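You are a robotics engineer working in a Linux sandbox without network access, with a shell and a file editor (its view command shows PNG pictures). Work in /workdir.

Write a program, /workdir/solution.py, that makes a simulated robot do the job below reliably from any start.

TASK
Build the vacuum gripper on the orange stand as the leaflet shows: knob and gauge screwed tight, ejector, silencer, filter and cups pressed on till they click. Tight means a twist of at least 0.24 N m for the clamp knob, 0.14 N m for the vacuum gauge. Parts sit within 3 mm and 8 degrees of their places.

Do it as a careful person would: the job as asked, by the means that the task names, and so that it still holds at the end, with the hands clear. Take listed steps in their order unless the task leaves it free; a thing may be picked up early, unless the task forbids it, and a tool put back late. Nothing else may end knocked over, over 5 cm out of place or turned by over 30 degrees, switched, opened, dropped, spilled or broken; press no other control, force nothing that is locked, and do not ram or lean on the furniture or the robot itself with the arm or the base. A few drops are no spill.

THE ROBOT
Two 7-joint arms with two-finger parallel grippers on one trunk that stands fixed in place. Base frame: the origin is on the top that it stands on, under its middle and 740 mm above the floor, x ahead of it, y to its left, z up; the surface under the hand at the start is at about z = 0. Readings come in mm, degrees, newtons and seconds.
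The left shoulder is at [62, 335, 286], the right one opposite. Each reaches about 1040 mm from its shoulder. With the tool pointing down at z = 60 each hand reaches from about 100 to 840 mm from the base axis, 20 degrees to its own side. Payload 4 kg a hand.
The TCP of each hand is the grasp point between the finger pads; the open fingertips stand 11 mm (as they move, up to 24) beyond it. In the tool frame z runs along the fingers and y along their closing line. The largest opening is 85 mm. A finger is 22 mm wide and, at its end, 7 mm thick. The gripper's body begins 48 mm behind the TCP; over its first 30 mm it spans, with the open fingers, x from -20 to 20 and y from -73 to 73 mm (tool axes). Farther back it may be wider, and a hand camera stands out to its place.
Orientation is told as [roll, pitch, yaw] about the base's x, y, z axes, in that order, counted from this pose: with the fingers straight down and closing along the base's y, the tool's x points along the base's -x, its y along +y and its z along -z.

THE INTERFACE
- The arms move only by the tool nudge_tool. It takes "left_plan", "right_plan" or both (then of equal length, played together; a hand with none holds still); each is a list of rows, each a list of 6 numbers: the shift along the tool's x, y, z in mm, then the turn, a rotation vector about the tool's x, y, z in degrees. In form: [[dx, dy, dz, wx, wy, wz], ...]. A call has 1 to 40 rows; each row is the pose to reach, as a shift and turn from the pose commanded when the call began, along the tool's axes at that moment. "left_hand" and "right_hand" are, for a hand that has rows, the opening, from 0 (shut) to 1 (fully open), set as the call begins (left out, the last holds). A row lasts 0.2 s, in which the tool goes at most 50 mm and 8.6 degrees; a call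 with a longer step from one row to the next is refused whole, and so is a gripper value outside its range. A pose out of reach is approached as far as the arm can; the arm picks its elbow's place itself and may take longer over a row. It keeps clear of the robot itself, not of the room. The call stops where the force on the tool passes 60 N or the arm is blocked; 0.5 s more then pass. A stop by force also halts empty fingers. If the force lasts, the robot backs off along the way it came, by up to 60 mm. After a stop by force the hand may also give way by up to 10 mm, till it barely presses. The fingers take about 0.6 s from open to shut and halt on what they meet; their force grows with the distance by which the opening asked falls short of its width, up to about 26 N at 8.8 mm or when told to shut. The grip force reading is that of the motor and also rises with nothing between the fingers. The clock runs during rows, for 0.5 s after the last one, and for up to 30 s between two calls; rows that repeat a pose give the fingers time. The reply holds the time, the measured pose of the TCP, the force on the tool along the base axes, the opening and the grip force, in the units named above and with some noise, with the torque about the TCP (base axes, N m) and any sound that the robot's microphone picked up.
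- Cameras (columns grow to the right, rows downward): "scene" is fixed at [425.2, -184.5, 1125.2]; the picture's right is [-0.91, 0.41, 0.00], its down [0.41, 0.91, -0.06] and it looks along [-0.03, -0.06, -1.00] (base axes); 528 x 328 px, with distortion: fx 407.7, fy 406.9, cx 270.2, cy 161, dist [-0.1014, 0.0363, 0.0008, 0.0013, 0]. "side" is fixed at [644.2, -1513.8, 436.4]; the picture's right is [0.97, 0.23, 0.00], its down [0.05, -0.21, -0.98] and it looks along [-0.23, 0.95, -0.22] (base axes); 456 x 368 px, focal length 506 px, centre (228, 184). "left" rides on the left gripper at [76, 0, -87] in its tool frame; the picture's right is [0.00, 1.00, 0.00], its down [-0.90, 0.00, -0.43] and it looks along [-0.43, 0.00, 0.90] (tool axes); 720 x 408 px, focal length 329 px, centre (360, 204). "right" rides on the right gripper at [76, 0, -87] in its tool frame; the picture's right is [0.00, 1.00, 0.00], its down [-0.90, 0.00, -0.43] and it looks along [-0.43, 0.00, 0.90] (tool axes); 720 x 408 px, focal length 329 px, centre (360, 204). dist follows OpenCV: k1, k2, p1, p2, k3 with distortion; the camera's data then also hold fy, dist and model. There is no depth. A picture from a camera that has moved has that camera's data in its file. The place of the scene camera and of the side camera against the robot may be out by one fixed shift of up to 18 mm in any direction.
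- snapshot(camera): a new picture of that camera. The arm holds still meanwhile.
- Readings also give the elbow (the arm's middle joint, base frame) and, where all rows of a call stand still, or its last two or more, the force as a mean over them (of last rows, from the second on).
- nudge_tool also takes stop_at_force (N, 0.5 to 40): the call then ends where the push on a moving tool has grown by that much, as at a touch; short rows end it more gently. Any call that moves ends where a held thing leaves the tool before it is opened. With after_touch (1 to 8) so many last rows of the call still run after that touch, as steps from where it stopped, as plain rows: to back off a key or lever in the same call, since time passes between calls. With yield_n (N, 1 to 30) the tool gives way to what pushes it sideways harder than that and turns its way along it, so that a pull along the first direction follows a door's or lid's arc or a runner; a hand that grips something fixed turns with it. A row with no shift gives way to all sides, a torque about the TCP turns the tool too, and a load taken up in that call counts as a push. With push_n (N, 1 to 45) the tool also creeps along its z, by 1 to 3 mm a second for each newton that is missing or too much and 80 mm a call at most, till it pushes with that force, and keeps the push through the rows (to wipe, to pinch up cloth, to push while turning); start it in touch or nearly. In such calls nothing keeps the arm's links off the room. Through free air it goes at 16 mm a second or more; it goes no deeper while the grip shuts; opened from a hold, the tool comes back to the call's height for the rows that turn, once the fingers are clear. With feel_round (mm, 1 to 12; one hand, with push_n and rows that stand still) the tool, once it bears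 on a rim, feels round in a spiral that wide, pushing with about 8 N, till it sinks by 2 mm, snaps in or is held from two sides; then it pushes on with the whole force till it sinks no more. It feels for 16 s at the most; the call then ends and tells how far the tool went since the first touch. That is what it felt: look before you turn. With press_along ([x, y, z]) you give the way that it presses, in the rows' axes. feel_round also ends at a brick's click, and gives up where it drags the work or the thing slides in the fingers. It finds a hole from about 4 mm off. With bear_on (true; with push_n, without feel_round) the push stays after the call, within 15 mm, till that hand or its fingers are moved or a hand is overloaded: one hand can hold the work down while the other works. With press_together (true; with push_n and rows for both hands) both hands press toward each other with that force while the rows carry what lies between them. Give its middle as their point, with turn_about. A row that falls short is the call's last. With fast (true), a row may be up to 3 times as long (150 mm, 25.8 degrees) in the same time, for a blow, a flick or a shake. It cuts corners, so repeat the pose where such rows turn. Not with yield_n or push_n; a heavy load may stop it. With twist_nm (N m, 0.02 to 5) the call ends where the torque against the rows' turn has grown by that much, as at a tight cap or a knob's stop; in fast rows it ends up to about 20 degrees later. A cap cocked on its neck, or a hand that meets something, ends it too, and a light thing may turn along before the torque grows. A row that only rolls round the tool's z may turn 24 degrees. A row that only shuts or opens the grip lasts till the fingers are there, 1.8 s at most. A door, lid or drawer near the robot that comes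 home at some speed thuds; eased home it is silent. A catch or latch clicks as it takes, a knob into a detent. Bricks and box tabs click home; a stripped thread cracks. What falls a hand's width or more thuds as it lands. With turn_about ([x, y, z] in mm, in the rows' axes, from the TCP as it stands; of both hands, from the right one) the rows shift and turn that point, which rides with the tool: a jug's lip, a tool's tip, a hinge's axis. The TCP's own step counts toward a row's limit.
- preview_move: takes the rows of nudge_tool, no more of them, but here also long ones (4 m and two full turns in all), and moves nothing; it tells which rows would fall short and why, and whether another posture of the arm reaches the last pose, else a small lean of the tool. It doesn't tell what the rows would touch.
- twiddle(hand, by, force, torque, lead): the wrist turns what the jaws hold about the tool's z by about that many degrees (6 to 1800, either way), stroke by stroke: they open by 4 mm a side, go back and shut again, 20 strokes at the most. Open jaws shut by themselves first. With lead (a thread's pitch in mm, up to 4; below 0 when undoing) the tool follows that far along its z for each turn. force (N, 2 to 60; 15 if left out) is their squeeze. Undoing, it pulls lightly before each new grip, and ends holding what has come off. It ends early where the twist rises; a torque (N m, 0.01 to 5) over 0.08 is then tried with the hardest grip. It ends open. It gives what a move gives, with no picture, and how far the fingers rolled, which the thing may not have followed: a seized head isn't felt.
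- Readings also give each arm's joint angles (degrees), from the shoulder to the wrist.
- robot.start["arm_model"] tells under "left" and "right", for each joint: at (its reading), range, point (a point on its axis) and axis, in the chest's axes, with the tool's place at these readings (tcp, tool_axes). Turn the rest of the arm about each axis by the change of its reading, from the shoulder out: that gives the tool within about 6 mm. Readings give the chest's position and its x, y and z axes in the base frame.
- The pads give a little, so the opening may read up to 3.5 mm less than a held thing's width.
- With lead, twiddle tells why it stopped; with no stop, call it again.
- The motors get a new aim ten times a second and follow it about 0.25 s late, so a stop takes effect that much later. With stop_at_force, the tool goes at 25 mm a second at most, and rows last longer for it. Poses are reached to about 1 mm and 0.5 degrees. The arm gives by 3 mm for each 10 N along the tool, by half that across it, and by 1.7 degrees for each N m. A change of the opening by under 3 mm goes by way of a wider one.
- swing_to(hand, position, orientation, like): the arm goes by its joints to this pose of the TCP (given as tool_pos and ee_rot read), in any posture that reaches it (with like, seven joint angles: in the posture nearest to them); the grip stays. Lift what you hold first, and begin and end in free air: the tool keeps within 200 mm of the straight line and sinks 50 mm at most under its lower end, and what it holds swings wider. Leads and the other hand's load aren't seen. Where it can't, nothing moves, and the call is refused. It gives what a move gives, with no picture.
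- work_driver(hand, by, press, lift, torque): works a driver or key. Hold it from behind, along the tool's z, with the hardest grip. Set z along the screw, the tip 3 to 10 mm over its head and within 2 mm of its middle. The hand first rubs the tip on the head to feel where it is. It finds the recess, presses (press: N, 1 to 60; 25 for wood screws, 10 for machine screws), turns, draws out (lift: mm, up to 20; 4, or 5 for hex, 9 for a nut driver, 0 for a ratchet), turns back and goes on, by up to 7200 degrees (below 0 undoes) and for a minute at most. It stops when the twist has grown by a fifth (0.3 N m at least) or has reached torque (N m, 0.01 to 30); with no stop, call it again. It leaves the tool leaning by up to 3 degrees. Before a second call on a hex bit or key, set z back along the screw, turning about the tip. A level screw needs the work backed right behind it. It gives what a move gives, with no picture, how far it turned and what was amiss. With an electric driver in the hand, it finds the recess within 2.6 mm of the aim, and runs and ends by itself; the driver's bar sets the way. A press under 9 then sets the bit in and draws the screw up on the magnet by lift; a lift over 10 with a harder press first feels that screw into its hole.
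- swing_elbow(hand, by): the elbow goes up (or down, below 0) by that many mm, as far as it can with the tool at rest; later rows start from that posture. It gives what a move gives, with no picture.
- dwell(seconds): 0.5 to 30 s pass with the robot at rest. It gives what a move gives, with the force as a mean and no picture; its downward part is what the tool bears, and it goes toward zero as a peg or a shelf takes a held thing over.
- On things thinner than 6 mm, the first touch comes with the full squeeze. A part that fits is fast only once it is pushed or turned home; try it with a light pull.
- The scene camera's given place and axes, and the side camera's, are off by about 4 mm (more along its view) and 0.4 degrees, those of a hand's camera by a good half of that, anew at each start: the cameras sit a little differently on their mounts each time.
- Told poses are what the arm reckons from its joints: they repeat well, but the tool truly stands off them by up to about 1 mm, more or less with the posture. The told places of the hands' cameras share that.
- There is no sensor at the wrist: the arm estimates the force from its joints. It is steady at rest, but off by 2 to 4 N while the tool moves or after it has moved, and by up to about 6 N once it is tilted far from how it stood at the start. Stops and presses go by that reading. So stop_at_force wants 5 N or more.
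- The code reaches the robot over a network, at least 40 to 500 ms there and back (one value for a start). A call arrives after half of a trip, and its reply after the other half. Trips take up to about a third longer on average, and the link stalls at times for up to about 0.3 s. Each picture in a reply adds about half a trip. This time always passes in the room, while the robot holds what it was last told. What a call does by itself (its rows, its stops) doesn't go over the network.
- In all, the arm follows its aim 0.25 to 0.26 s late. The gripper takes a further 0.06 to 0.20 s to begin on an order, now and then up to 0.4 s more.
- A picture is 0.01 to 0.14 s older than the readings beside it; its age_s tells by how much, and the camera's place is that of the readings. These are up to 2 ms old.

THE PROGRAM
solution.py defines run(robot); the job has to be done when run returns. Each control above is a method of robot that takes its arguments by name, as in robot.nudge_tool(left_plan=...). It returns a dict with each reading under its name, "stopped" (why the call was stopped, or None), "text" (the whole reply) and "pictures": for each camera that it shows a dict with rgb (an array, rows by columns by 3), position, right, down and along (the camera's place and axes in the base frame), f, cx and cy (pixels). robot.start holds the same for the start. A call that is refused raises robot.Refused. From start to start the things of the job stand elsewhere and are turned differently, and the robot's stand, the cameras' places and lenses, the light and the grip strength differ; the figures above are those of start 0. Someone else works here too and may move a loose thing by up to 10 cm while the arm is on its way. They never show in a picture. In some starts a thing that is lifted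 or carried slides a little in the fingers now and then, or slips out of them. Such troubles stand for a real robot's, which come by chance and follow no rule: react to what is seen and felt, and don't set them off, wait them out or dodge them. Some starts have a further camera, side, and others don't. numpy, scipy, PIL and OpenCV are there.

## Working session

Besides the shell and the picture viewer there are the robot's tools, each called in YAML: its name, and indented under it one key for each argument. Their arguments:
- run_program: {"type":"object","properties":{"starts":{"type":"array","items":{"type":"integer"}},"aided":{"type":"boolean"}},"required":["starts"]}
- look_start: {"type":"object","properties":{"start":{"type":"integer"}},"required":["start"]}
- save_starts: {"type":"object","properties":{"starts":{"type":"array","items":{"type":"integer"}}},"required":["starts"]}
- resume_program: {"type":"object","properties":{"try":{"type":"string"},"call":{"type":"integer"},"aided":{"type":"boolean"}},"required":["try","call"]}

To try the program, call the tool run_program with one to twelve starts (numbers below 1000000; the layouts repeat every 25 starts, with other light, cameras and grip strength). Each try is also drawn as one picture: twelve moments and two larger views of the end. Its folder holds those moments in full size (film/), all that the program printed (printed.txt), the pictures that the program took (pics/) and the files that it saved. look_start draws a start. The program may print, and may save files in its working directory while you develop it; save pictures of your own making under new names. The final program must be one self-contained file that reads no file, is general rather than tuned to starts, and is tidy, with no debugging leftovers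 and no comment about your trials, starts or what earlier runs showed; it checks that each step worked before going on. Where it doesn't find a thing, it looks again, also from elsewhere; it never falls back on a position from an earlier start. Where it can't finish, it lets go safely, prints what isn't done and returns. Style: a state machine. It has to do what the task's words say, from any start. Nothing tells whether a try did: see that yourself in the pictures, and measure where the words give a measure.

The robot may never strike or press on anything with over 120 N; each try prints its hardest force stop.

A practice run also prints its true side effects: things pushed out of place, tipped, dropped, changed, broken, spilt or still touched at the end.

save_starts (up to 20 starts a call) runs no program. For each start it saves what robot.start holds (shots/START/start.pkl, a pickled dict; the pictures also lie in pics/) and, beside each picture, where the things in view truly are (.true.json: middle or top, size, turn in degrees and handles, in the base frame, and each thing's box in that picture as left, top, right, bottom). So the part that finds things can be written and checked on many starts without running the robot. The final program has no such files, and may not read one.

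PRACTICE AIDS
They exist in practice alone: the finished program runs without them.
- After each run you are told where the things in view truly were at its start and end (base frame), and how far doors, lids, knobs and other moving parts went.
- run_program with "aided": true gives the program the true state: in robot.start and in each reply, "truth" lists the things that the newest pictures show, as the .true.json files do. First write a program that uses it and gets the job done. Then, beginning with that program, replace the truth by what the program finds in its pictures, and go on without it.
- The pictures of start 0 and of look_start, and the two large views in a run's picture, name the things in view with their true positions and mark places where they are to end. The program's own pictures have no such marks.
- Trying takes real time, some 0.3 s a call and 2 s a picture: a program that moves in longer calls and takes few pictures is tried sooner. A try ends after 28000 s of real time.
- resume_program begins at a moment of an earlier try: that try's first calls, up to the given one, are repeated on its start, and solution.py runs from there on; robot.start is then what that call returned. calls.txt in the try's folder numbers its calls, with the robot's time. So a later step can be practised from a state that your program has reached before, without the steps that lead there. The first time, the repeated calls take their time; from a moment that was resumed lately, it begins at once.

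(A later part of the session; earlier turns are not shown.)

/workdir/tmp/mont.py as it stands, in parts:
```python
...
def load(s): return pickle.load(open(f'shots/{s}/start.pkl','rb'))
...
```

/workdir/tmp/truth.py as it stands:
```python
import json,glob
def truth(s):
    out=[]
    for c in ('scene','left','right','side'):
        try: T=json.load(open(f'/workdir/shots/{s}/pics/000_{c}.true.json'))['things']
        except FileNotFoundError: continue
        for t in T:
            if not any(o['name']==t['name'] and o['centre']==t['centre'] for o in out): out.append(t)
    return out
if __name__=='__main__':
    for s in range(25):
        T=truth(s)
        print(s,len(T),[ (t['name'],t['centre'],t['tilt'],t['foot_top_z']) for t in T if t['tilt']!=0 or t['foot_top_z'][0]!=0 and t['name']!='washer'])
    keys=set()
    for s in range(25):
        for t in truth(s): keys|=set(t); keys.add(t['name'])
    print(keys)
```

```bash
cd /workdir; python3 -c "
import sys; sys.path.insert(0,'tmp')
from truth import *
for s in range(25):
    T=truth(s)
    print(s,[ {k:v for k,v in t.items() if k!='box'} for t in T if t['name'] in('leaflet',)])
for s in range(25):
    T=truth(s)
    print(s,[ (t['name'][:7],t['centre'],t['yaw']) for t in T if t['name'] in('gripper frame','adapter plate','washer')])
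import numpy as np
A={}
for s in range(25):
    for t in truth(s): A.setdefault(t['name'],[]).append(t['centre'][:2]+[np.hypot(*t['centre'][:2])]+t['size'])
for k,v in A.items(): print(k,len(v),np.min(v,0).round(),np.max(v,0).round())
"

```

```text
0 []
1 []
2 []
3 []
4 []
5 []
6 []
7 []
8 [{'name': 'leaflet', 'centre': [548.0, -87.0, 133.0], 'size': [420.0, 193.0, 265.0], 'yaw': -90.0, 'tilt': 0, 'foot_top_z': [0.0, 265.0]}]
9 []
10 []
11 []
12 []
13 []
14 []
15 []
16 []
17 []
18 []
19 []
20 []
21 []
22 []
23 []
24 []
0 [('adapter', [319.0, -409.0, 6.0], 28.0), ('gripper', [155.0, -92.0, 29.0], 5.0), ('washer', [353.0, -322.0, 15.0], -41.0)]
1 [('adapter', [379.0, -348.0, 6.0], -4.0), ('gripper', [254.0, 47.0, 29.0], -90.0), ('washer', [158.0, -302.0, 15.0], -57.0)]
2 [('adapter', [204.0, -265.0, 6.0], 87.0), ('gripper', [166.0, -2.0, 29.0], -174.0), ('washer', [237.0, -378.0, 15.0], -91.0)]
3 [('adapter', [190.0, -49.0, 6.0], -36.0), ('gripper', [185.0, 159.0, 29.0], 82.0), ('washer', [158.0, -128.0, 15.0], -92.0)]
4 [('adapter', [136.0, -196.0, 6.0], -82.0), ('gripper', [156.0, 61.0, 29.0], -69.0), ('washer', [252.0, -187.0, 15.0], -96.0)]
5 [('adapter', [180.0, -146.0, 6.0], -16.0), ('gripper', [225.0, 239.0, 29.0], -88.0), ('washer', [256.0, -185.0, 15.0], -80.0)]
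6 [('adapter', [341.0, -51.0, 6.0], 108.0), ('gripper', [197.0, 293.0, 29.0], -88.0), ('washer', [109.0, -55.0, 15.0], -118.0)]
7 [('adapter', [213.0, -107.0, 6.0], -67.0), ('gripper', [236.0, 77.0, 29.0], 116.0), ('washer', [251.0, -199.0, 15.0], -95.0)]
8 [('adapter', [200.0, -378.0, 6.0], -121.0), ('gripper', [166.0, 146.0, 29.0], 40.0)]
9 [('adapter', [331.0, -92.0, 6.0], -114.0), ('gripper', [237.0, 186.0, 29.0], -16.0), ('washer', [210.0, -291.0, 15.0], -83.0)]
10 [('adapter', [388.0, -287.0, 6.0], 120.0), ('gripper', [213.0, 133.0, 29.0], -165.0), ('washer', [249.0, -300.0, 15.0], -86.0)]
11 [('adapter', [162.0, -135.0, 6.0], 57.0), ('gripper', [123.0, 182.0, 29.0], 173.0), ('washer', [178.0, -276.0, 15.0], -64.0)]
12 [('adapter', [386.0, 67.0, 6.0], -19.0), ('gripper', [155.0, 145.0, 29.0], 177.0), ('washer', [247.0, -207.0, 15.0], -107.0)]
13 [('adapter', [233.0, 237.0, 6.0], -23.0), ('gripper', [494.0, 387.0, 29.0], -118.0), ('washer', [196.0, 118.0, 15.0], -123.0)]
14 [('adapter', [186.0, 40.0, 6.0], -161.0), ('gripper', [238.0, 211.0, 29.0], 74.0), ('washer', [220.0, -171.0, 15.0], -105.0)]
15 [('adapter', [329.0, -51.0, 6.0], 138.0), ('gripper', [182.0, 123.0, 29.0], -126.0), ('washer', [287.0, -290.0, 15.0], -58.0)]
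16 [('adapter', [258.0, 225.0, 6.0], -107.0), ('gripper', [364.0, 330.0, 29.0], 158.0), ('washer', [203.0, 82.0, 15.0], -124.0)]
17 [('adapter', [268.0, 43.0, 6.0], 151.0), ('gripper', [254.0, 198.0, 29.0], -17.0), ('washer', [242.0, -154.0, 15.0], -76.0)]
18 [('adapter', [307.0, -217.0, 6.0], 66.0), ('gripper', [444.0, 356.0, 29.0], -30.0), ('washer', [202.0, 158.0, 15.0], -118.0)]
19 [('adapter', [441.0, -267.0, 6.0], -131.0), ('gripper', [195.0, 125.0, 29.0], 60.0), ('washer', [235.0, -266.0, 15.0], -127.0)]
20 [('adapter', [286.0, -281.0, 6.0], 47.0), ('gripper', [125.0, -120.0, 29.0], -152.0), ('washer', [375.0, -334.0, 15.0], -43.0)]
21 [('adapter', [248.0, -434.0, 6.0], 161.0), ('gripper', [161.0, 131.0, 29.0], -159.0), ('washer', [256.0, -170.0, 15.0], -98.0)]
22 [('adapter', [246.0, -85.0, 6.0], -85.0), ('gripper', [223.0, 242.0, 29.0], 83.0), ('washer', [245.0, -189.0, 15.0], -65.0)]
23 [('adapter', [357.0, -53.0, 6.0], 70.0), ('gripper', [213.0, 177.0, 29.0], 74.0), ('washer', [149.0, -184.0, 15.0], -72.0)]
24 [('adapter', [347.0, -155.0, 6.0], 118.0), ('gripper', [109.0, 145.0, 29.0], -164.0), ('washer', [156.0, -247.0, 15.0], -105.0)]
adapter plate 25 [ 136. -434.  190.   54.   54.   12.] [441. 237. 519.  54.  54.  12.]
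gripper frame 25 [ 109. -120.  166.  202.  122.   58.] [494. 387. 628. 202. 122.  58.]
washer 24 [ 109. -378.  122.   24.   24.    4.] [375. 158. 502.  24.  24.   4.]
stem sleeve 100 [  18. -302.   85.   18.   18.   36.] [675. 443. 754.  18.  18.  36.]
clamp knob 25 [  66. -548.  123.   32.   32.   16.] [549.  93. 704.  32.  32.  16.]
vacuum gauge 25 [ 111. -634.  125.   33.   33.   27.] [529.  57. 733.  33.  33.  27.]
ejector 25 [  97. -697.  128.   22.   22.   34.] [632.  60. 850.  22.  22.  34.]
silencer 25 [  71. -592.   98.   16.   16.   24.] [580. 166. 779.  16.  16.  24.]
air filter 25 [  32. -555.  130.   21.   21.   32.] [613. -27. 719.  21.  21.  32.]
suction cup 100 [  22. -672.   96.   32.   32.   27.] [685. 139. 839.  32.  32.  27.]
leaflet 1 [548. -87. 555. 420. 193. 265.] [548. -87. 555. 420. 193. 265.]
```

View /workdir/tmp/scene_12.png

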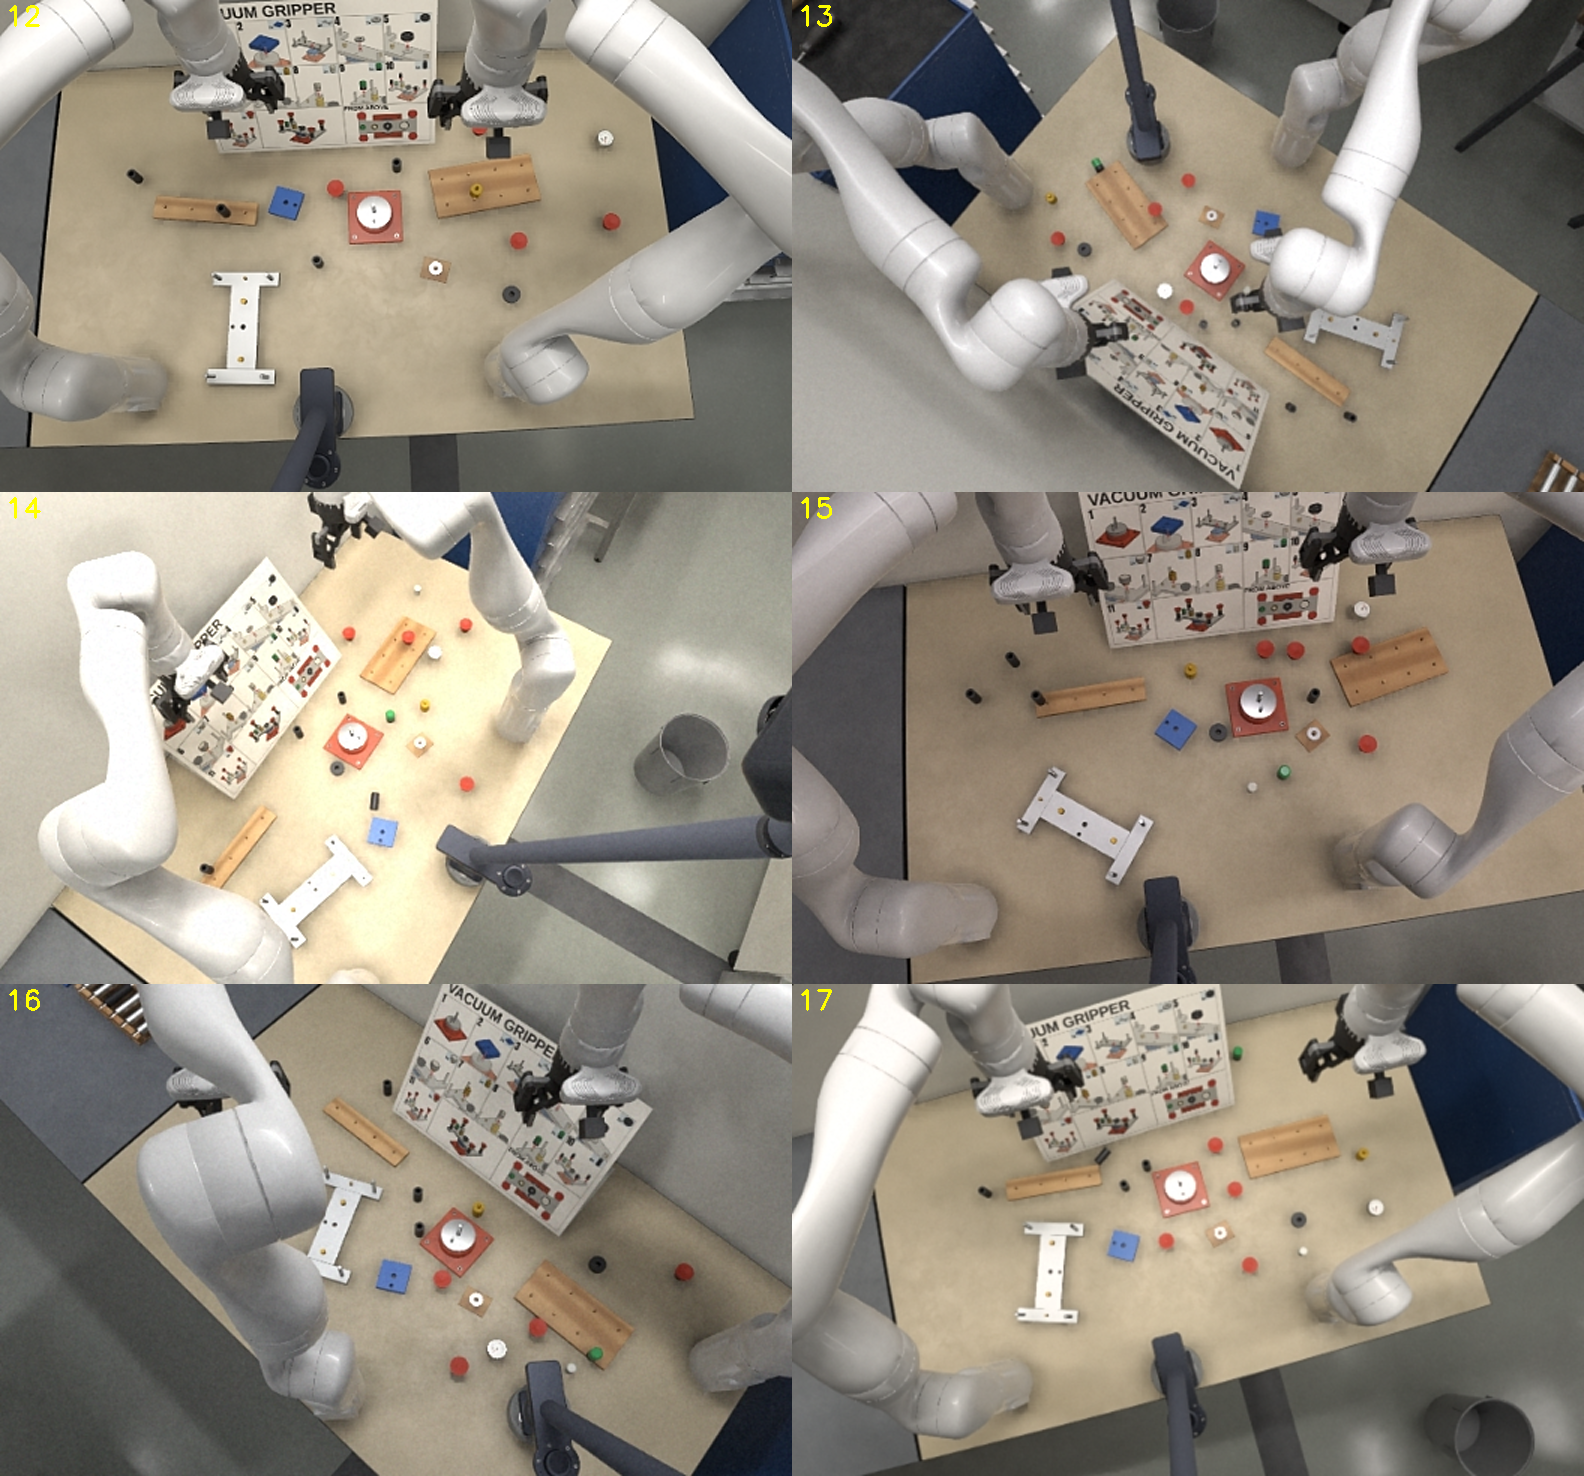

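View /workdir/tmp/scene_18.png

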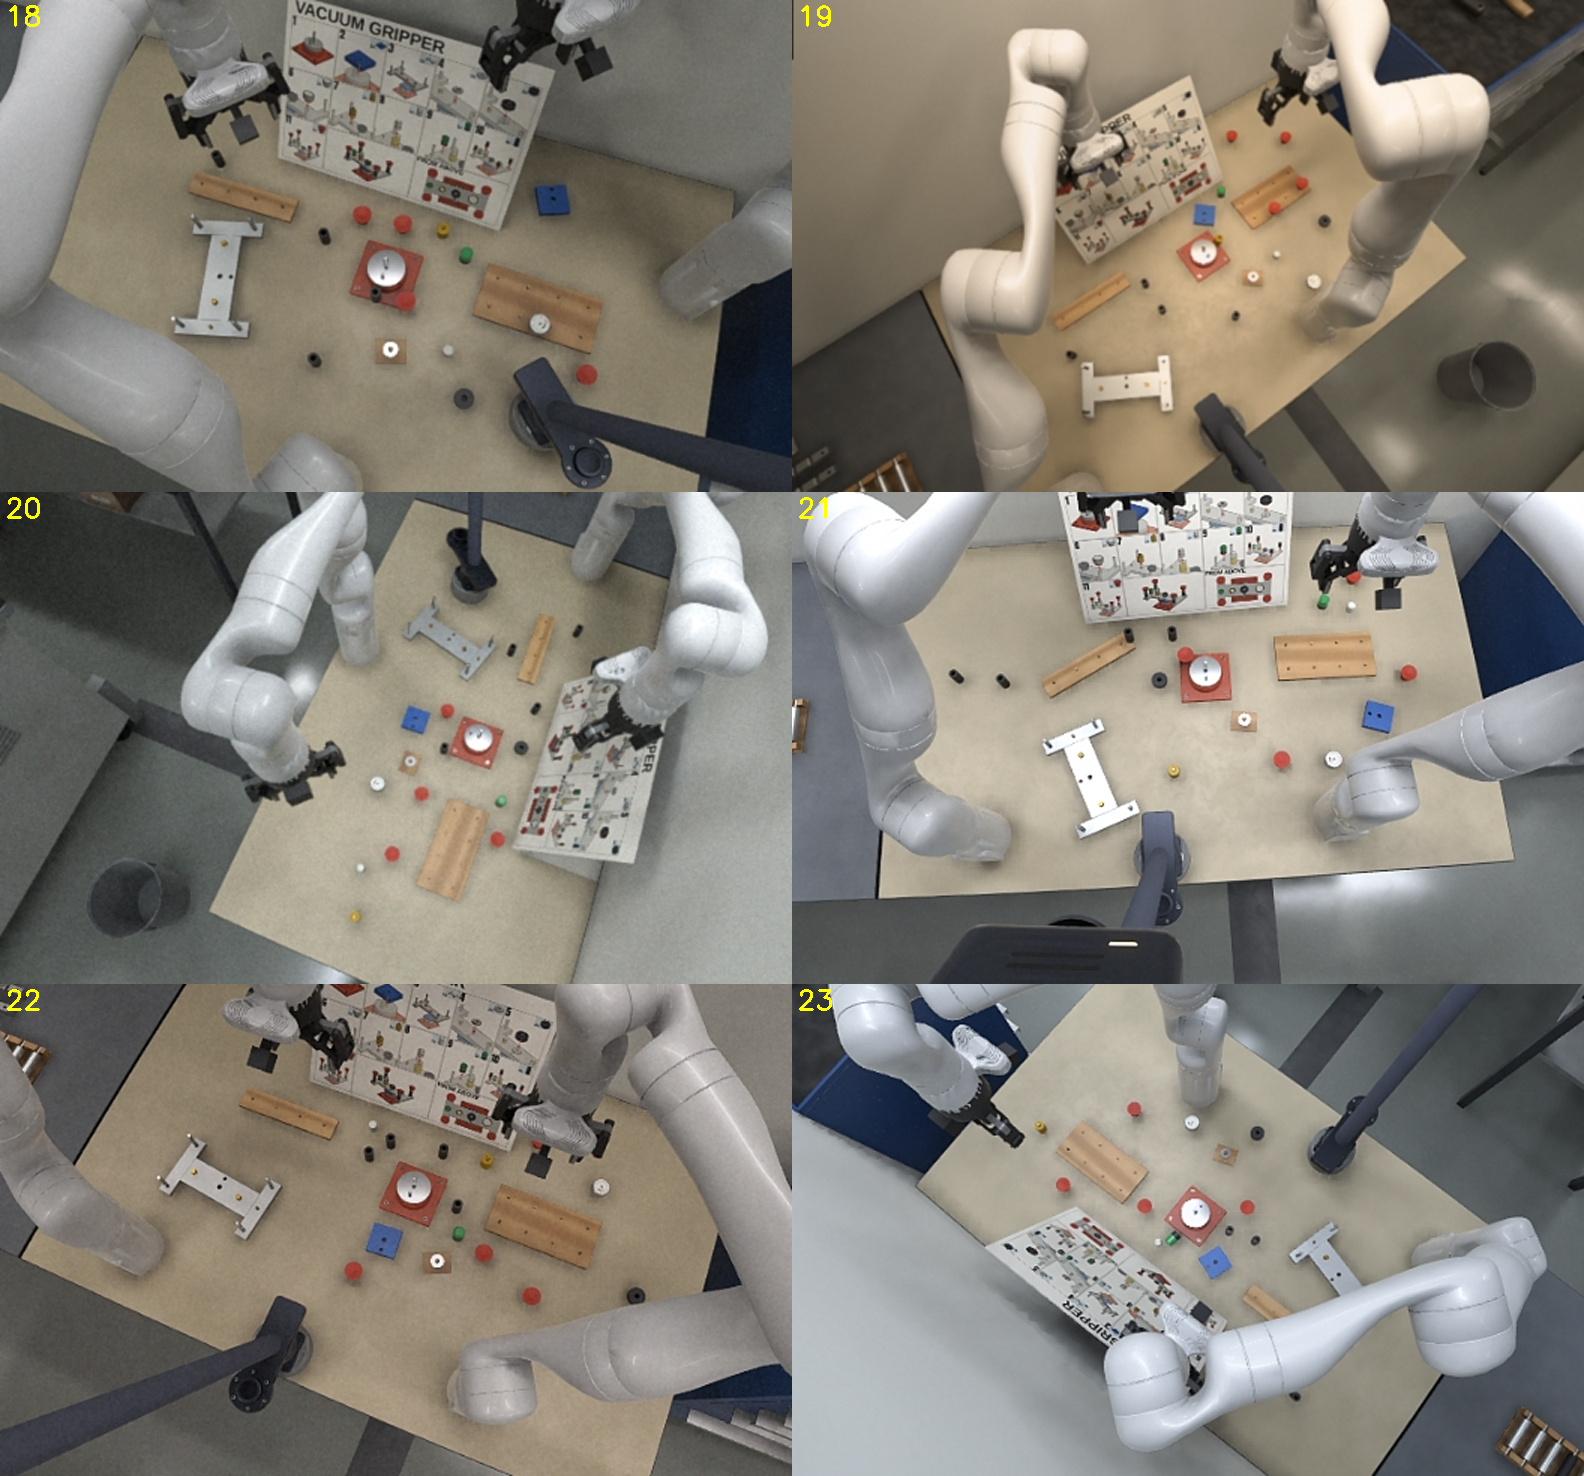

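```bash
cd /workdir; cat > tmp/lib0.py <<'E'
import numpy as np, cv2, pickle, math
from scipy.spatial.transform import Rotation as Rot
R0=np.diag([-1.,1,-1])
def rpy(r,p,y): return Rot.from_euler('xyz',[r,p,y],degrees=True).as_matrix()@R0
class Bot:
    def __init__(s,robot):
        s.r=robot; s.last=robot.start; s.n=0
    def pose(s,h):
        return np.array(s.last[h+'_tool_pos'],float), rpy(*s.last[h+'_ee_rot'])
    def call(s,name,**k):
        s.last=getattr(s.r,name)(**k); return s.last
    def rows(s,h,p,R,step=45,astep=8):
        p0,R0_=s.pose(h)
        d=R0_.T@(np.array(p,float)-p0); w=Rot.from_matrix(R0_.T@R).as_rotvec(degrees=True)
        n=max(1,int(math.ceil(max(np.linalg.norm(d)/step,np.linalg.norm(w)/astep))))
        return [list(map(float,np.r_[d,w]*(i+1)/n)) for i in range(n)]
    def go(s,h,p,R,step=45,astep=8,hand=None,**k):
        rows=s.rows(h,p,R,step,astep)[:40]
        if hand is not None: k[h+'_hand']=hand
        r=s.call('nudge_tool',**{h+'_plan':rows},**k)
        q,Q=s.pose(h)
        print('go',h,np.round(p,1),'->',q,r[h+'_ee_rot'],r['stopped'],r[h+'_joint angles'],r[h+'_force'],list(r.get('pictures',{})))
        return r
    def snap(s,c,name=None):
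        r=s.r.snapshot(camera=c)
        pic=r['pictures'][c]
        if name: pickle.dump(pic,open(name+'.pkl','wb'))
        return pic
CAM=np.array([76,0,-87.])
def look_pose(target,dist,tilt,yaw):
    # camera looks at target; tilt from vertical, heading yaw
    R=rpy(0,-(tilt-25.5),yaw)
    al=R@np.array([-0.43,0,0.903])
    c=np.array(target,float)-al*dist
    return c-R@CAM,R
E
cat tmp/lib0.py > solution.py; cat >> solution.py <<'E'
def run(robot):
    b=Bot(robot)
    print(robot.start.keys())
    b.go('left',[400,300,380],rpy(0,0,0))
    b.go('right',[330,-300,330],rpy(0,0,0))
    print(b.last['text'])
    i=0
    for z in (205,130,65):
        for y in (-200,-90,20):
            x=451+z*193/265
            p,R=look_pose([x,y,z+0],175 ,54,0)
            b.go('right',p,R); r=b.snap('right',f'leaf{i}'); i+=1
    print(robot.snapshot(camera='right')['text'])
E
```

```text
(no output)
```

run_program:
  starts: [8]
  aided: true

```text
start 8: the program ran to its end; ended at 24 s after 21 calls; force stops 0; side effects: none; picture: runs/003_start8/film.png
truly, at the start (base frame, mm): adapter plate middle [200.0, -378.0, 6.0], turned -121.0 degrees; gripper frame middle [166.0, 146.0, 29.0], turned 40.0 degrees; stem sleeve middle [210.0, -99.0, 18.0], turned 132.0 degrees; stem sleeve middle [575.0, 216.0, 18.0], turned 134.0 degrees; stem sleeve middle [339.0, 322.0, 18.0], turned 23.0 degrees; stem sleeve middle [270.0, -183.0, 26.0], turned 171.0 degrees; clamp knob middle [178.0, -172.0, 8.0], turned -2.0 degrees; vacuum gauge middle [311.0, -253.0, 14.0], turned -176.0 degrees; ejector middle [124.0, -33.0, 17.0], turned 128.0 degrees; silencer middle [412.0, -95.0, 12.0], turned 179.0 degrees; air filter middle [397.0, -267.0, 16.0],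 turned -66.0 degrees; suction cup middle [97.0, -241.0, 14.0], turned -49.0 degrees; suction cup middle [456.0, -562.0, 14.0], turned 71.0 degrees; suction cup middle [322.0, -318.0, 23.0], turned -147.0 degrees; suction cup middle [202.0, -456.0, 14.0], turned 129.0 degrees; leaflet middle [548.0, -87.0, 133.0], turned -90.0 degrees
truly, at the end (base frame, mm): adapter plate middle [200.0, -378.0, 6.0], turned -121.0 degrees; gripper frame middle [166.0, 146.0, 29.0], turned 40.0 degrees; stem sleeve middle [210.0, -99.0, 18.0], turned 132.0 degrees; stem sleeve middle [575.0, 216.0, 18.0], turned 134.0 degrees; stem sleeve middle [339.0, 322.0, 18.0], turned 23.0 degrees; stem sleeve middle [270.0, -183.0, 26.0], turned 171.0 degrees; clamp knob middle [178.0, -172.0, 8.0], turned -2.0 degrees; vacuum gauge middle [311.0, -253.0, 14.0], turned -176.0 degrees; ejector middle [124.0, -33.0, 17.0], turned 128.0 degrees; silencer middle [412.0, -95.0, 12.0], turned 179.0 degrees; air filter middle [397.0, -267.0, 16.0], turned -66.0 degrees; suction cup middle [97.0, -241.0, 14.0], turned -49.0 degrees; suction cup middle [456.0, -562.0, 14.0], turned 71.0 degrees; suction cup middle [322.0, -318.0, 23.0], turned -147.0 degrees; suction cup middle [202.0, -456.0, 14.0], turned 129.0 degrees; leaflet middle [548.0, -87.0, 133.0], turned -90.0 degrees
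_torque', 'right_width', 'right_grip_force', 'right_joint angles', 'right_elbow', 'chest position', 'chest axes', 'truth', 'pictures', 'arm_model'])
go left [400 300 380] -> [399.6 300.6 380. ] [-0.1, 0.0, 0.1] None [12.6, 3.4, 8.6, 89.6, -0.6, 87.0, 175.9] [0.0, 0.8, -1.7] []
go right [ 330 -300  330] -> [ 329.3 -299.8  330. ] [-0.3, -0.2, -0.1] None [-59.7, -8.0, -56.5, 105.8, -6.5, 78.5, -175.3] [0.1, -2.8, 0.8] []
clock: 6.8
left_tool_pos: [399.7, 299.8, 379.8]
left_ee_rot: [0.0, 0.0, 0.0]
left_force: [-0.4, 2.2, -2.6]
left_wrist_torque: [-0.47, -0.06, -0.1]
left_width: 85.1
left_grip_force: 0.1
left_joint angles: [12.7, 3.5, 8.5, 89.5, -0.5, 87.0, 175.8]
left_elbow: [87.1, 328.8, 706.0]
right_tool_pos: [329.3, -299.8, 330.0]
right_ee_rot: [-0.3, -0.2, -0.1]
right_force: [0.1, -2.8, 0.8]
right_wrist_torque: [0.31, 0.02, 0.01]
right_width: 85.1
right_grip_force: 0.1
right_joint angles: [-59.7, -8.0, -56.5, 105.8, -6.5, 78.5, -175.3]
right_elbow: [20.9, -278.9, 701.9]
right joints allow a turn about the tool's z of: [70.0, -360.0]
chest position: [0.1, 0.0, 285.9]
chest axes: [[1.0, 0.0, 0.0], [0.0, 1.0, 0.0], [0.0, 0.0, 1.0]]
go right [ 567.1 -200.   267.8] -> [ 567.5 -199.8  267.2] [0.5, -28.2, -0.1] None [-112.1, -33.3, -101.3, 102.6, -47.3, 47.4, -153.5] [-1.8, -3.5, -0.6] []
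go right [567.1 -90.  267.8] -> [567.6 -90.7 267.8] [-0.1, -28.5, 0.0] None [-102.6, -44.6, -95.7, 93.8, -51.1, 55.4, -166.5] [-2.4, -1.3, 1.0] []
go right [567.1  20.  267.8] -> [566.8  21.1 267.6] [-0.4, -28.5, 0.0] None [-99.6, -62.4, -81.0, 79.4, -65.4, 74.4, -175.9] [-4.2, -3.5, 1.4] []
go right [ 512.4 -200.   192.8] -> [ 513.8 -199.   191.4] [0.2, -28.6, 0.3] None [-104.7, -52.6, -83.6, 119.0, -76.5, 57.6, -129.1] [-2.7, -3.7, -0.3] []
go right [512.4 -90.  192.8] -> [511.8 -89.8 193.1] [0.3, -28.6, -0.3] None [-94.4, -59.8, -83.1, 109.4, -72.7, 60.4, -151.7] [-1.7, -3.3, -1.2] []
go right [512.4  20.  192.8] -> [512.5  18.4 192.9] [-0.1, -28.4, -0.1] None [-90.7, -66.1, -83.8, 94.7, -69.3, 65.6, -172.0] [-1.7, -2.8, -0.1] []
go right [ 465.1 -200.   127.8] -> [ 465.8 -200.4  128.6] [0.2, -28.5, 0.0] None [-102.2, -57.6, -86.9, 131.3, -89.4, 55.3, -117.8] [-0.8, -2.5, 0.0] []
go right [465.1 -90.  127.8] -> [465.  -89.2 126.8] [-0.2, -28.5, 0.1] None [-89.2, -63.7, -88.2, 120.0, -81.5, 53.8, -146.4] [-0.8, -3.2, -0.8] []
go right [465.1  20.  127.8] -> [465.1  20.  127.5] [-0.4, -28.5, 0.1] None [-84.0, -69.7, -88.6, 104.5, -74.1, 58.1, -170.6] [-3.4, -3.6, 1.3] []
taken
```

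```bash
cd /workdir; ls runs/003_start8 runs/003_start8/pics; cat runs/003_start8/calls.txt | head; head -c 600 runs/003_start8/printed.txt; python3 -c "
import pickle,cv2,numpy as np
ims=[pickle.load(open(f'runs/003_start8/leaf{i}.pkl','rb'))['rgb'] for i in range(9)]
for k in range(3):
    cv2.imwrite(f'tmp/leaf{k}.png',np.vstack([cv2.resize(ims[3*k+j],None,fx=2,fy=2,interpolation=cv2.INTER_CUBIC) for j in (2,0)])[...,::-1])
"
```

```text
runs/003_start8:
calls.txt
film
film.png
leaf0.pkl
leaf1.pkl
leaf2.pkl
leaf3.pkl
leaf4.pkl
leaf5.pkl
leaf6.pkl
leaf7.pkl
leaf8.pkl
pics
printed.txt
solution.py

runs/003_start8/pics:
000_left.json
000_left.png
000_right.json
000_right.png
000_scene.json
000_scene.png
000_side.json
000_side.png
005_right.json
005_right.png
007_right.json
007_right.png
010_right.json
010_right.png
012_right.json
012_right.png
014_right.json
014_right.png
017_right.json
017_right.png
019_right.json
019_right.png
021_right.json
021_right.png
023_right.json
023_right.png
024_right.json
024_right.png
1 2.5 s nudge_tool
2 6.8 s nudge_tool
3 9.1 s nudge_tool
4 9.2 s snapshot
5 11.2 s nudge_tool
6 11.3 s snapshot
7 12.7 s nudge_tool
8 12.8 s snapshot
9 15.4 s nudge_tool
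10 15.5 s snapshot
dict_keys(['stopped', 'text', 'clock', 'left_tool_pos', 'left_ee_rot', 'left_force', 'left_wrist_torque', 'left_width', 'left_grip_force', 'left_joint angles', 'left_elbow', 'right_tool_pos', 'right_ee_rot', 'right_force', 'right_wrist_torque', 'right_width', 'right_grip_force', 'right_joint angles', 'right_elbow', 'chest position', 'chest axes', 'truth', 'pictures', 'arm_model'])
go left [400 300 380] -> [399.6 300.6 380. ] [-0.1, 0.0, 0.1] None [12.6, 3.4, 8.6, 89.6, -0.6, 87.0, 175.9] [0.0, 0.8, -1.7] []
go right [ 330 -300  330] -> [ 329.3 -299.8  330. ] [-0.3, -0.2, -0.1] None [-59.7, -8.
```

View /workdir/tmp/leaf0.png

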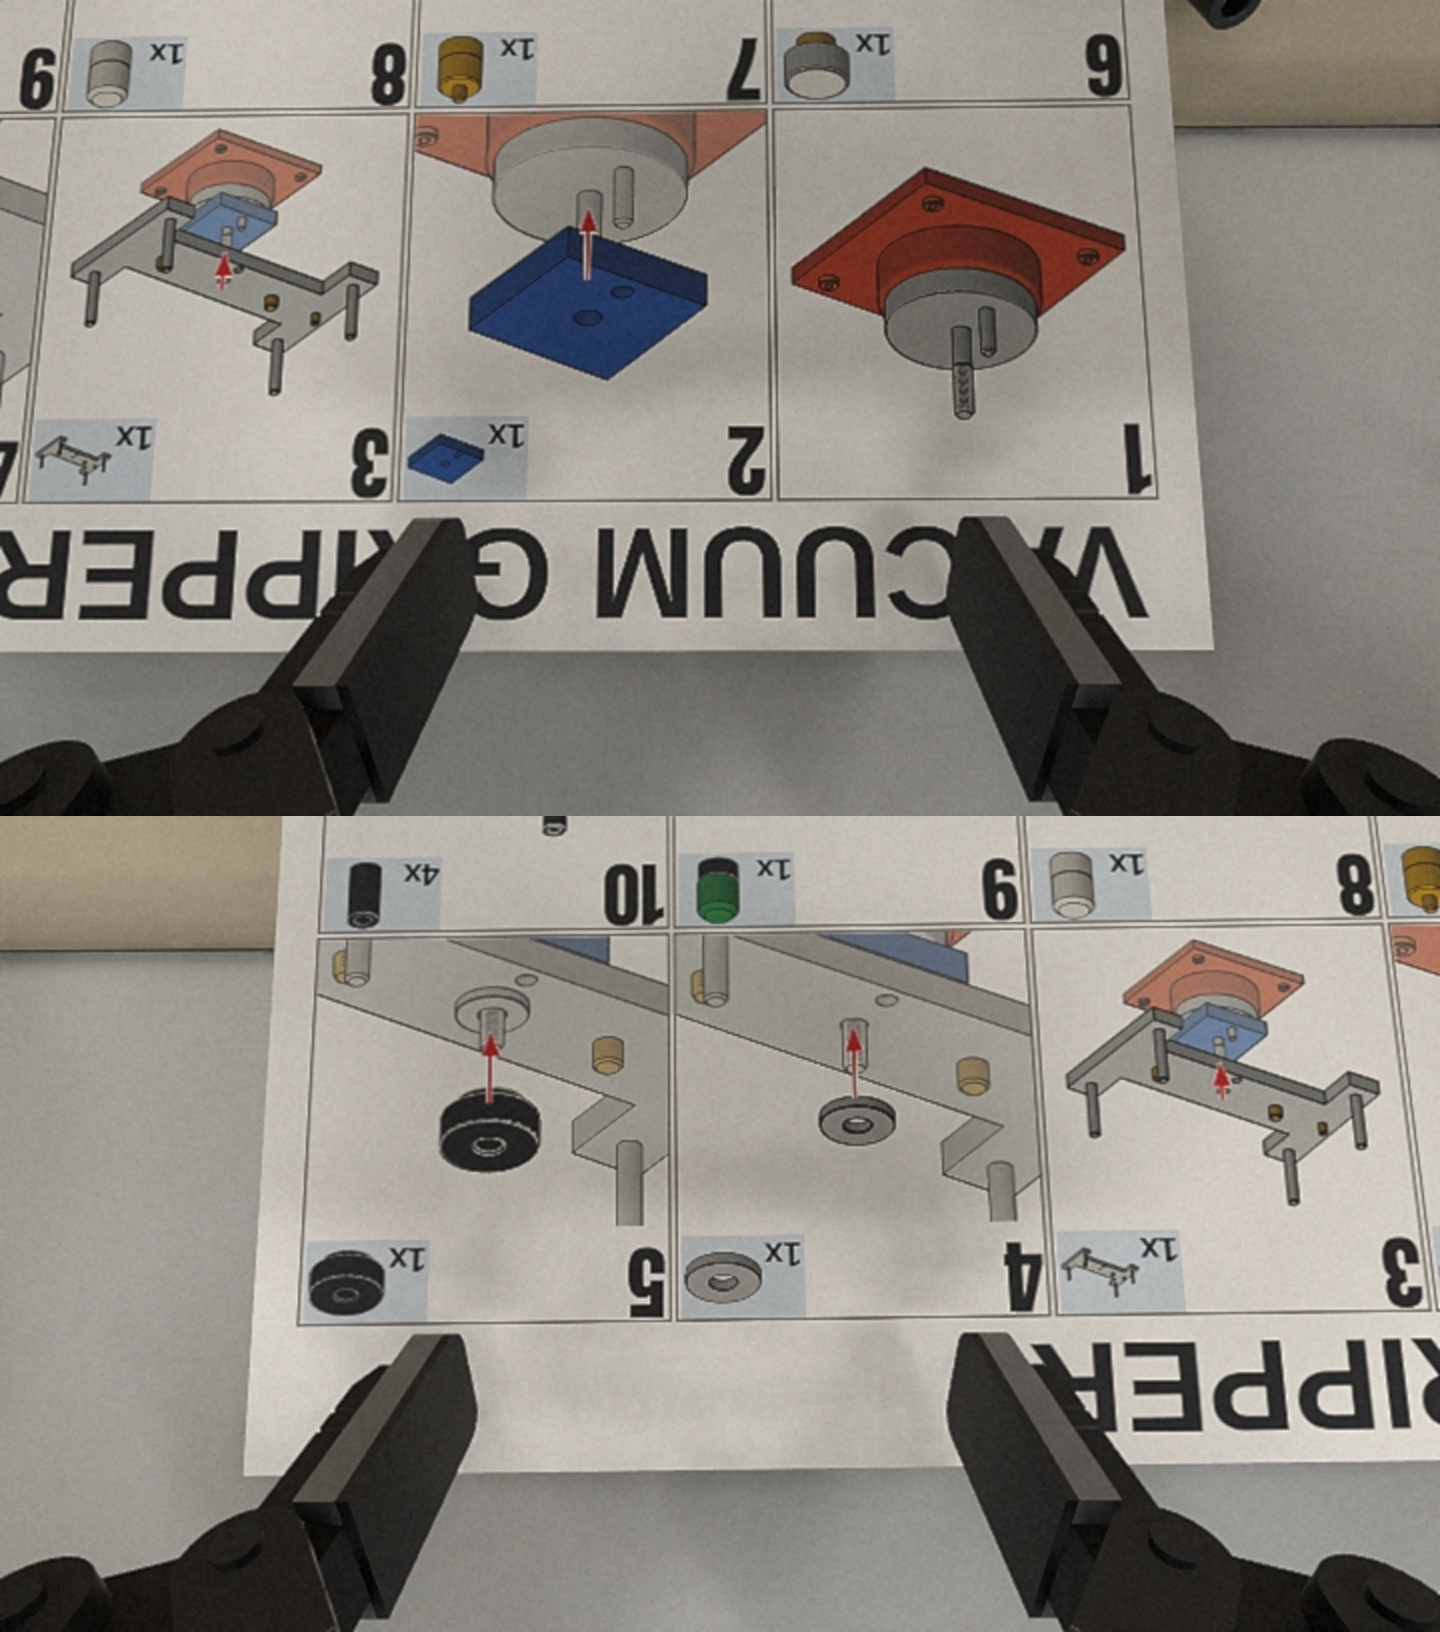

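View /workdir/tmp/leaf2.png

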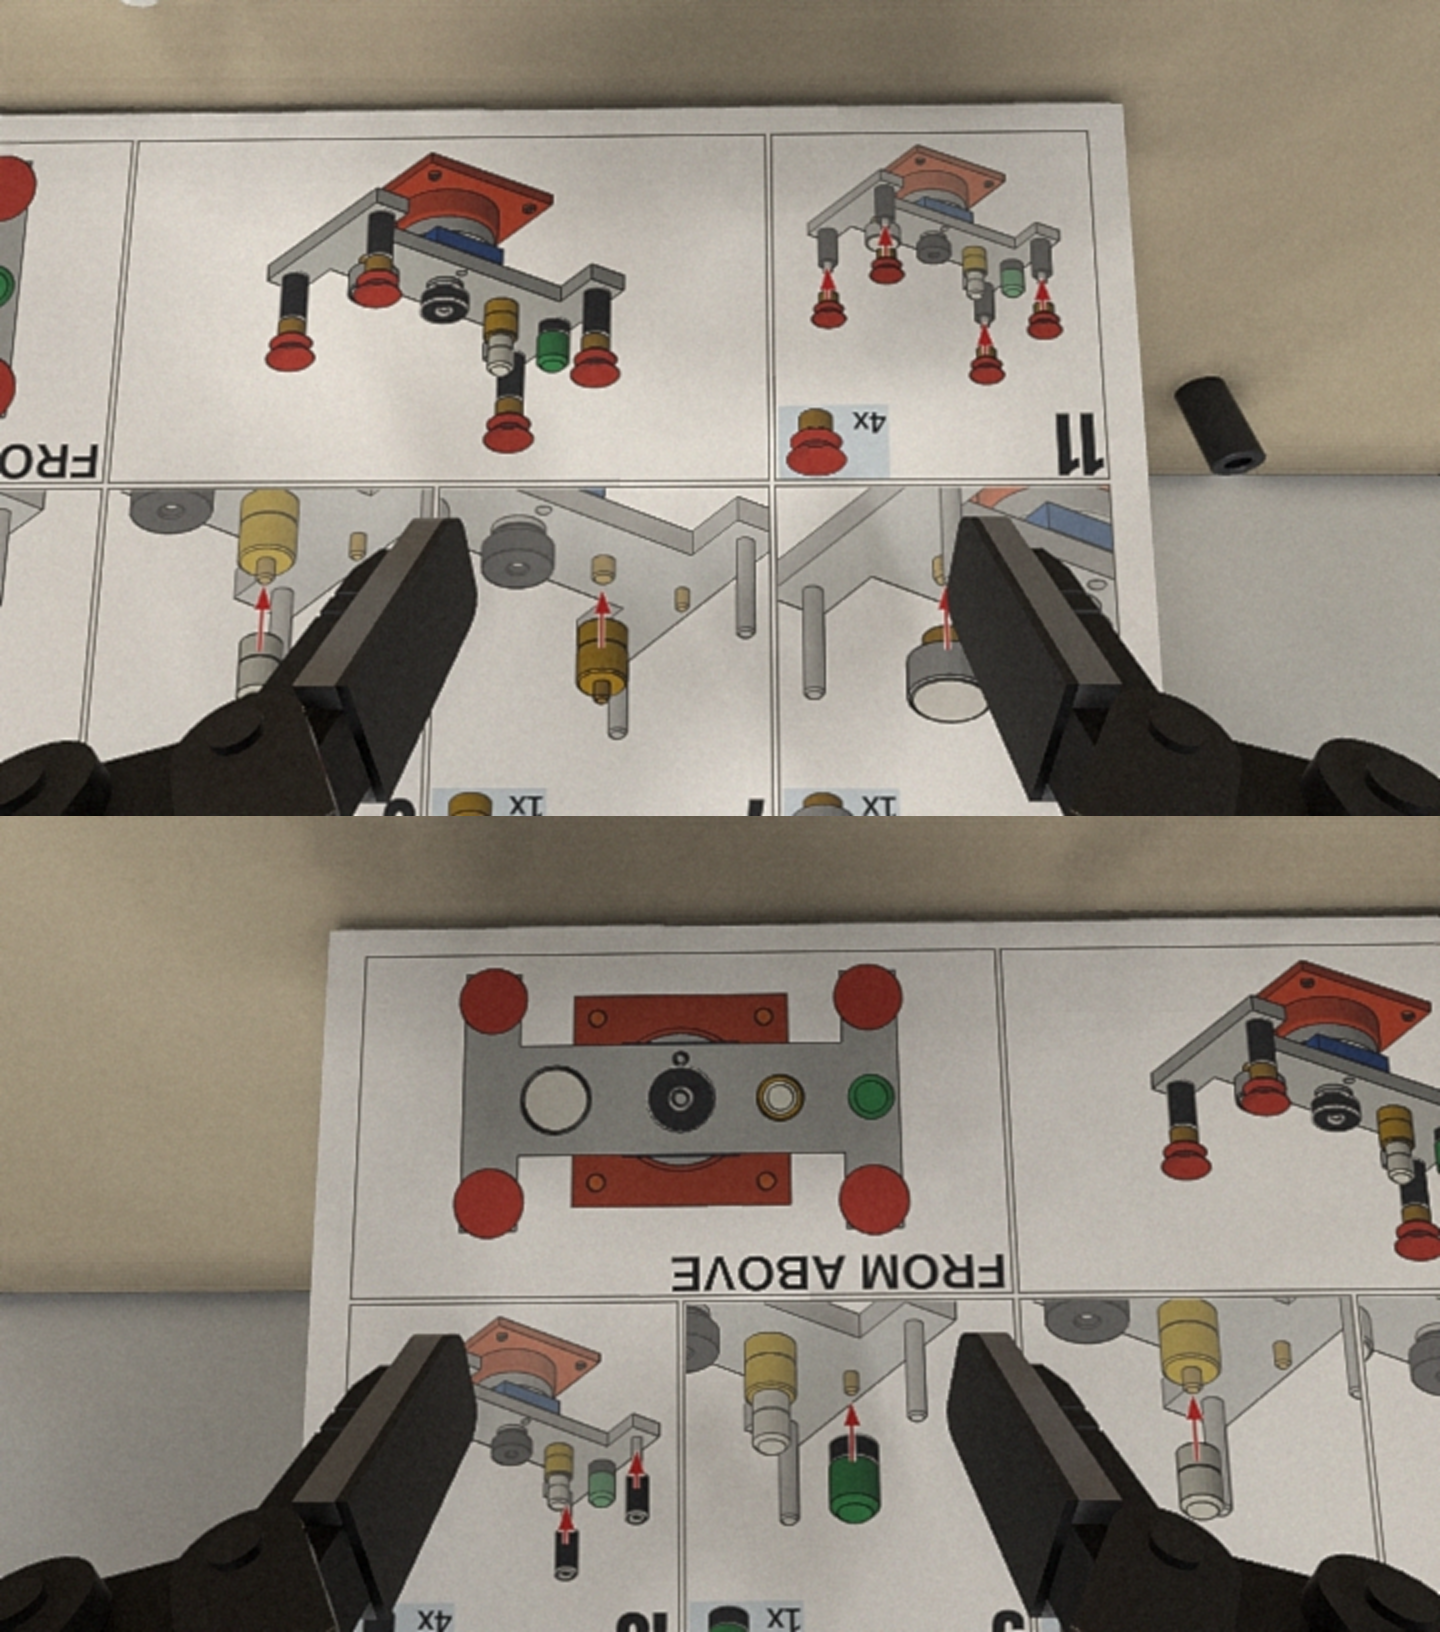

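```bash
cd /workdir; python3 -c "
import pickle,cv2,numpy as np
ims=[pickle.load(open(f'runs/003_start8/leaf{i}.pkl','rb'))['rgb'] for i in range(9)]
cv2.imwrite(f'tmp/leaf1.png',np.vstack([cv2.resize(ims[j][:260][::-1,::-1],None,fx=2,fy=2,interpolation=cv2.INTER_CUBIC) for j in (5,3)])[...,::-1])
"
cat tmp/lib0.py > solution.py; cat >> solution.py <<'E'
def run(robot):
    b=Bot(robot)
    T=robot.start['truth']
    b.go('left',[330,300,380],rpy(0,0,0))
    b.go('right',[330,-300,330],rpy(0,0,0))
    b.go('right',[330,-200,250],rpy(0,0,0))
    def view(h,name,t,d,tilt,yaw):
        p,R=look_pose(t,d,tilt,yaw)
        b.go(h,p,R); b.go(h,p,R); b.snap(h,name)
    S=[300,-160,40]
    view('right','standA',S,180,25.5,0)
    view('right','standB',S,180,0,0)
    view('right','standC',S,180,55,0)
    view('right','standD',S,180,45,60)
    b.go('right',[330,-200,200],rpy(0,0,0))
    view('right','gaugeA',[311,-253,14],170,25.5,0)
    view('right','gaugeB',[311,-253,14],190,60,30)
    view('right','washB',[235,-290,14],180,50,30)
    b.go('right',[330,-200,200],rpy(0,0,0))
    view('right','adA',[200,-378,14],170,25.5,40)
    view('right','cupA',[322,-318,14],190,65,40)
    view('right','filA',[397,-267,14],190,65,0)
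    view('right','silA',[412,-95,14],220,60,20)
    b.go('right',[330,-200,250],rpy(0,0,0))
    view('right','knobA',[178,-172,8],170,25.5,60)
    view('right','knobB',[178,-172,8],190,55,90)
    b.go('right',[330,-300,300],rpy(0,0,0))
    view('left','frameA',[166,146,20],200,25.5,-40)
    view('left','frameB',[166,146,20],200,0,-40)
    view('left','frameC',[166,146,20],220,55,-70)
    view('left','ejA',[124,-33,20],200,55,-90)
E
```

```text
(no output)
```

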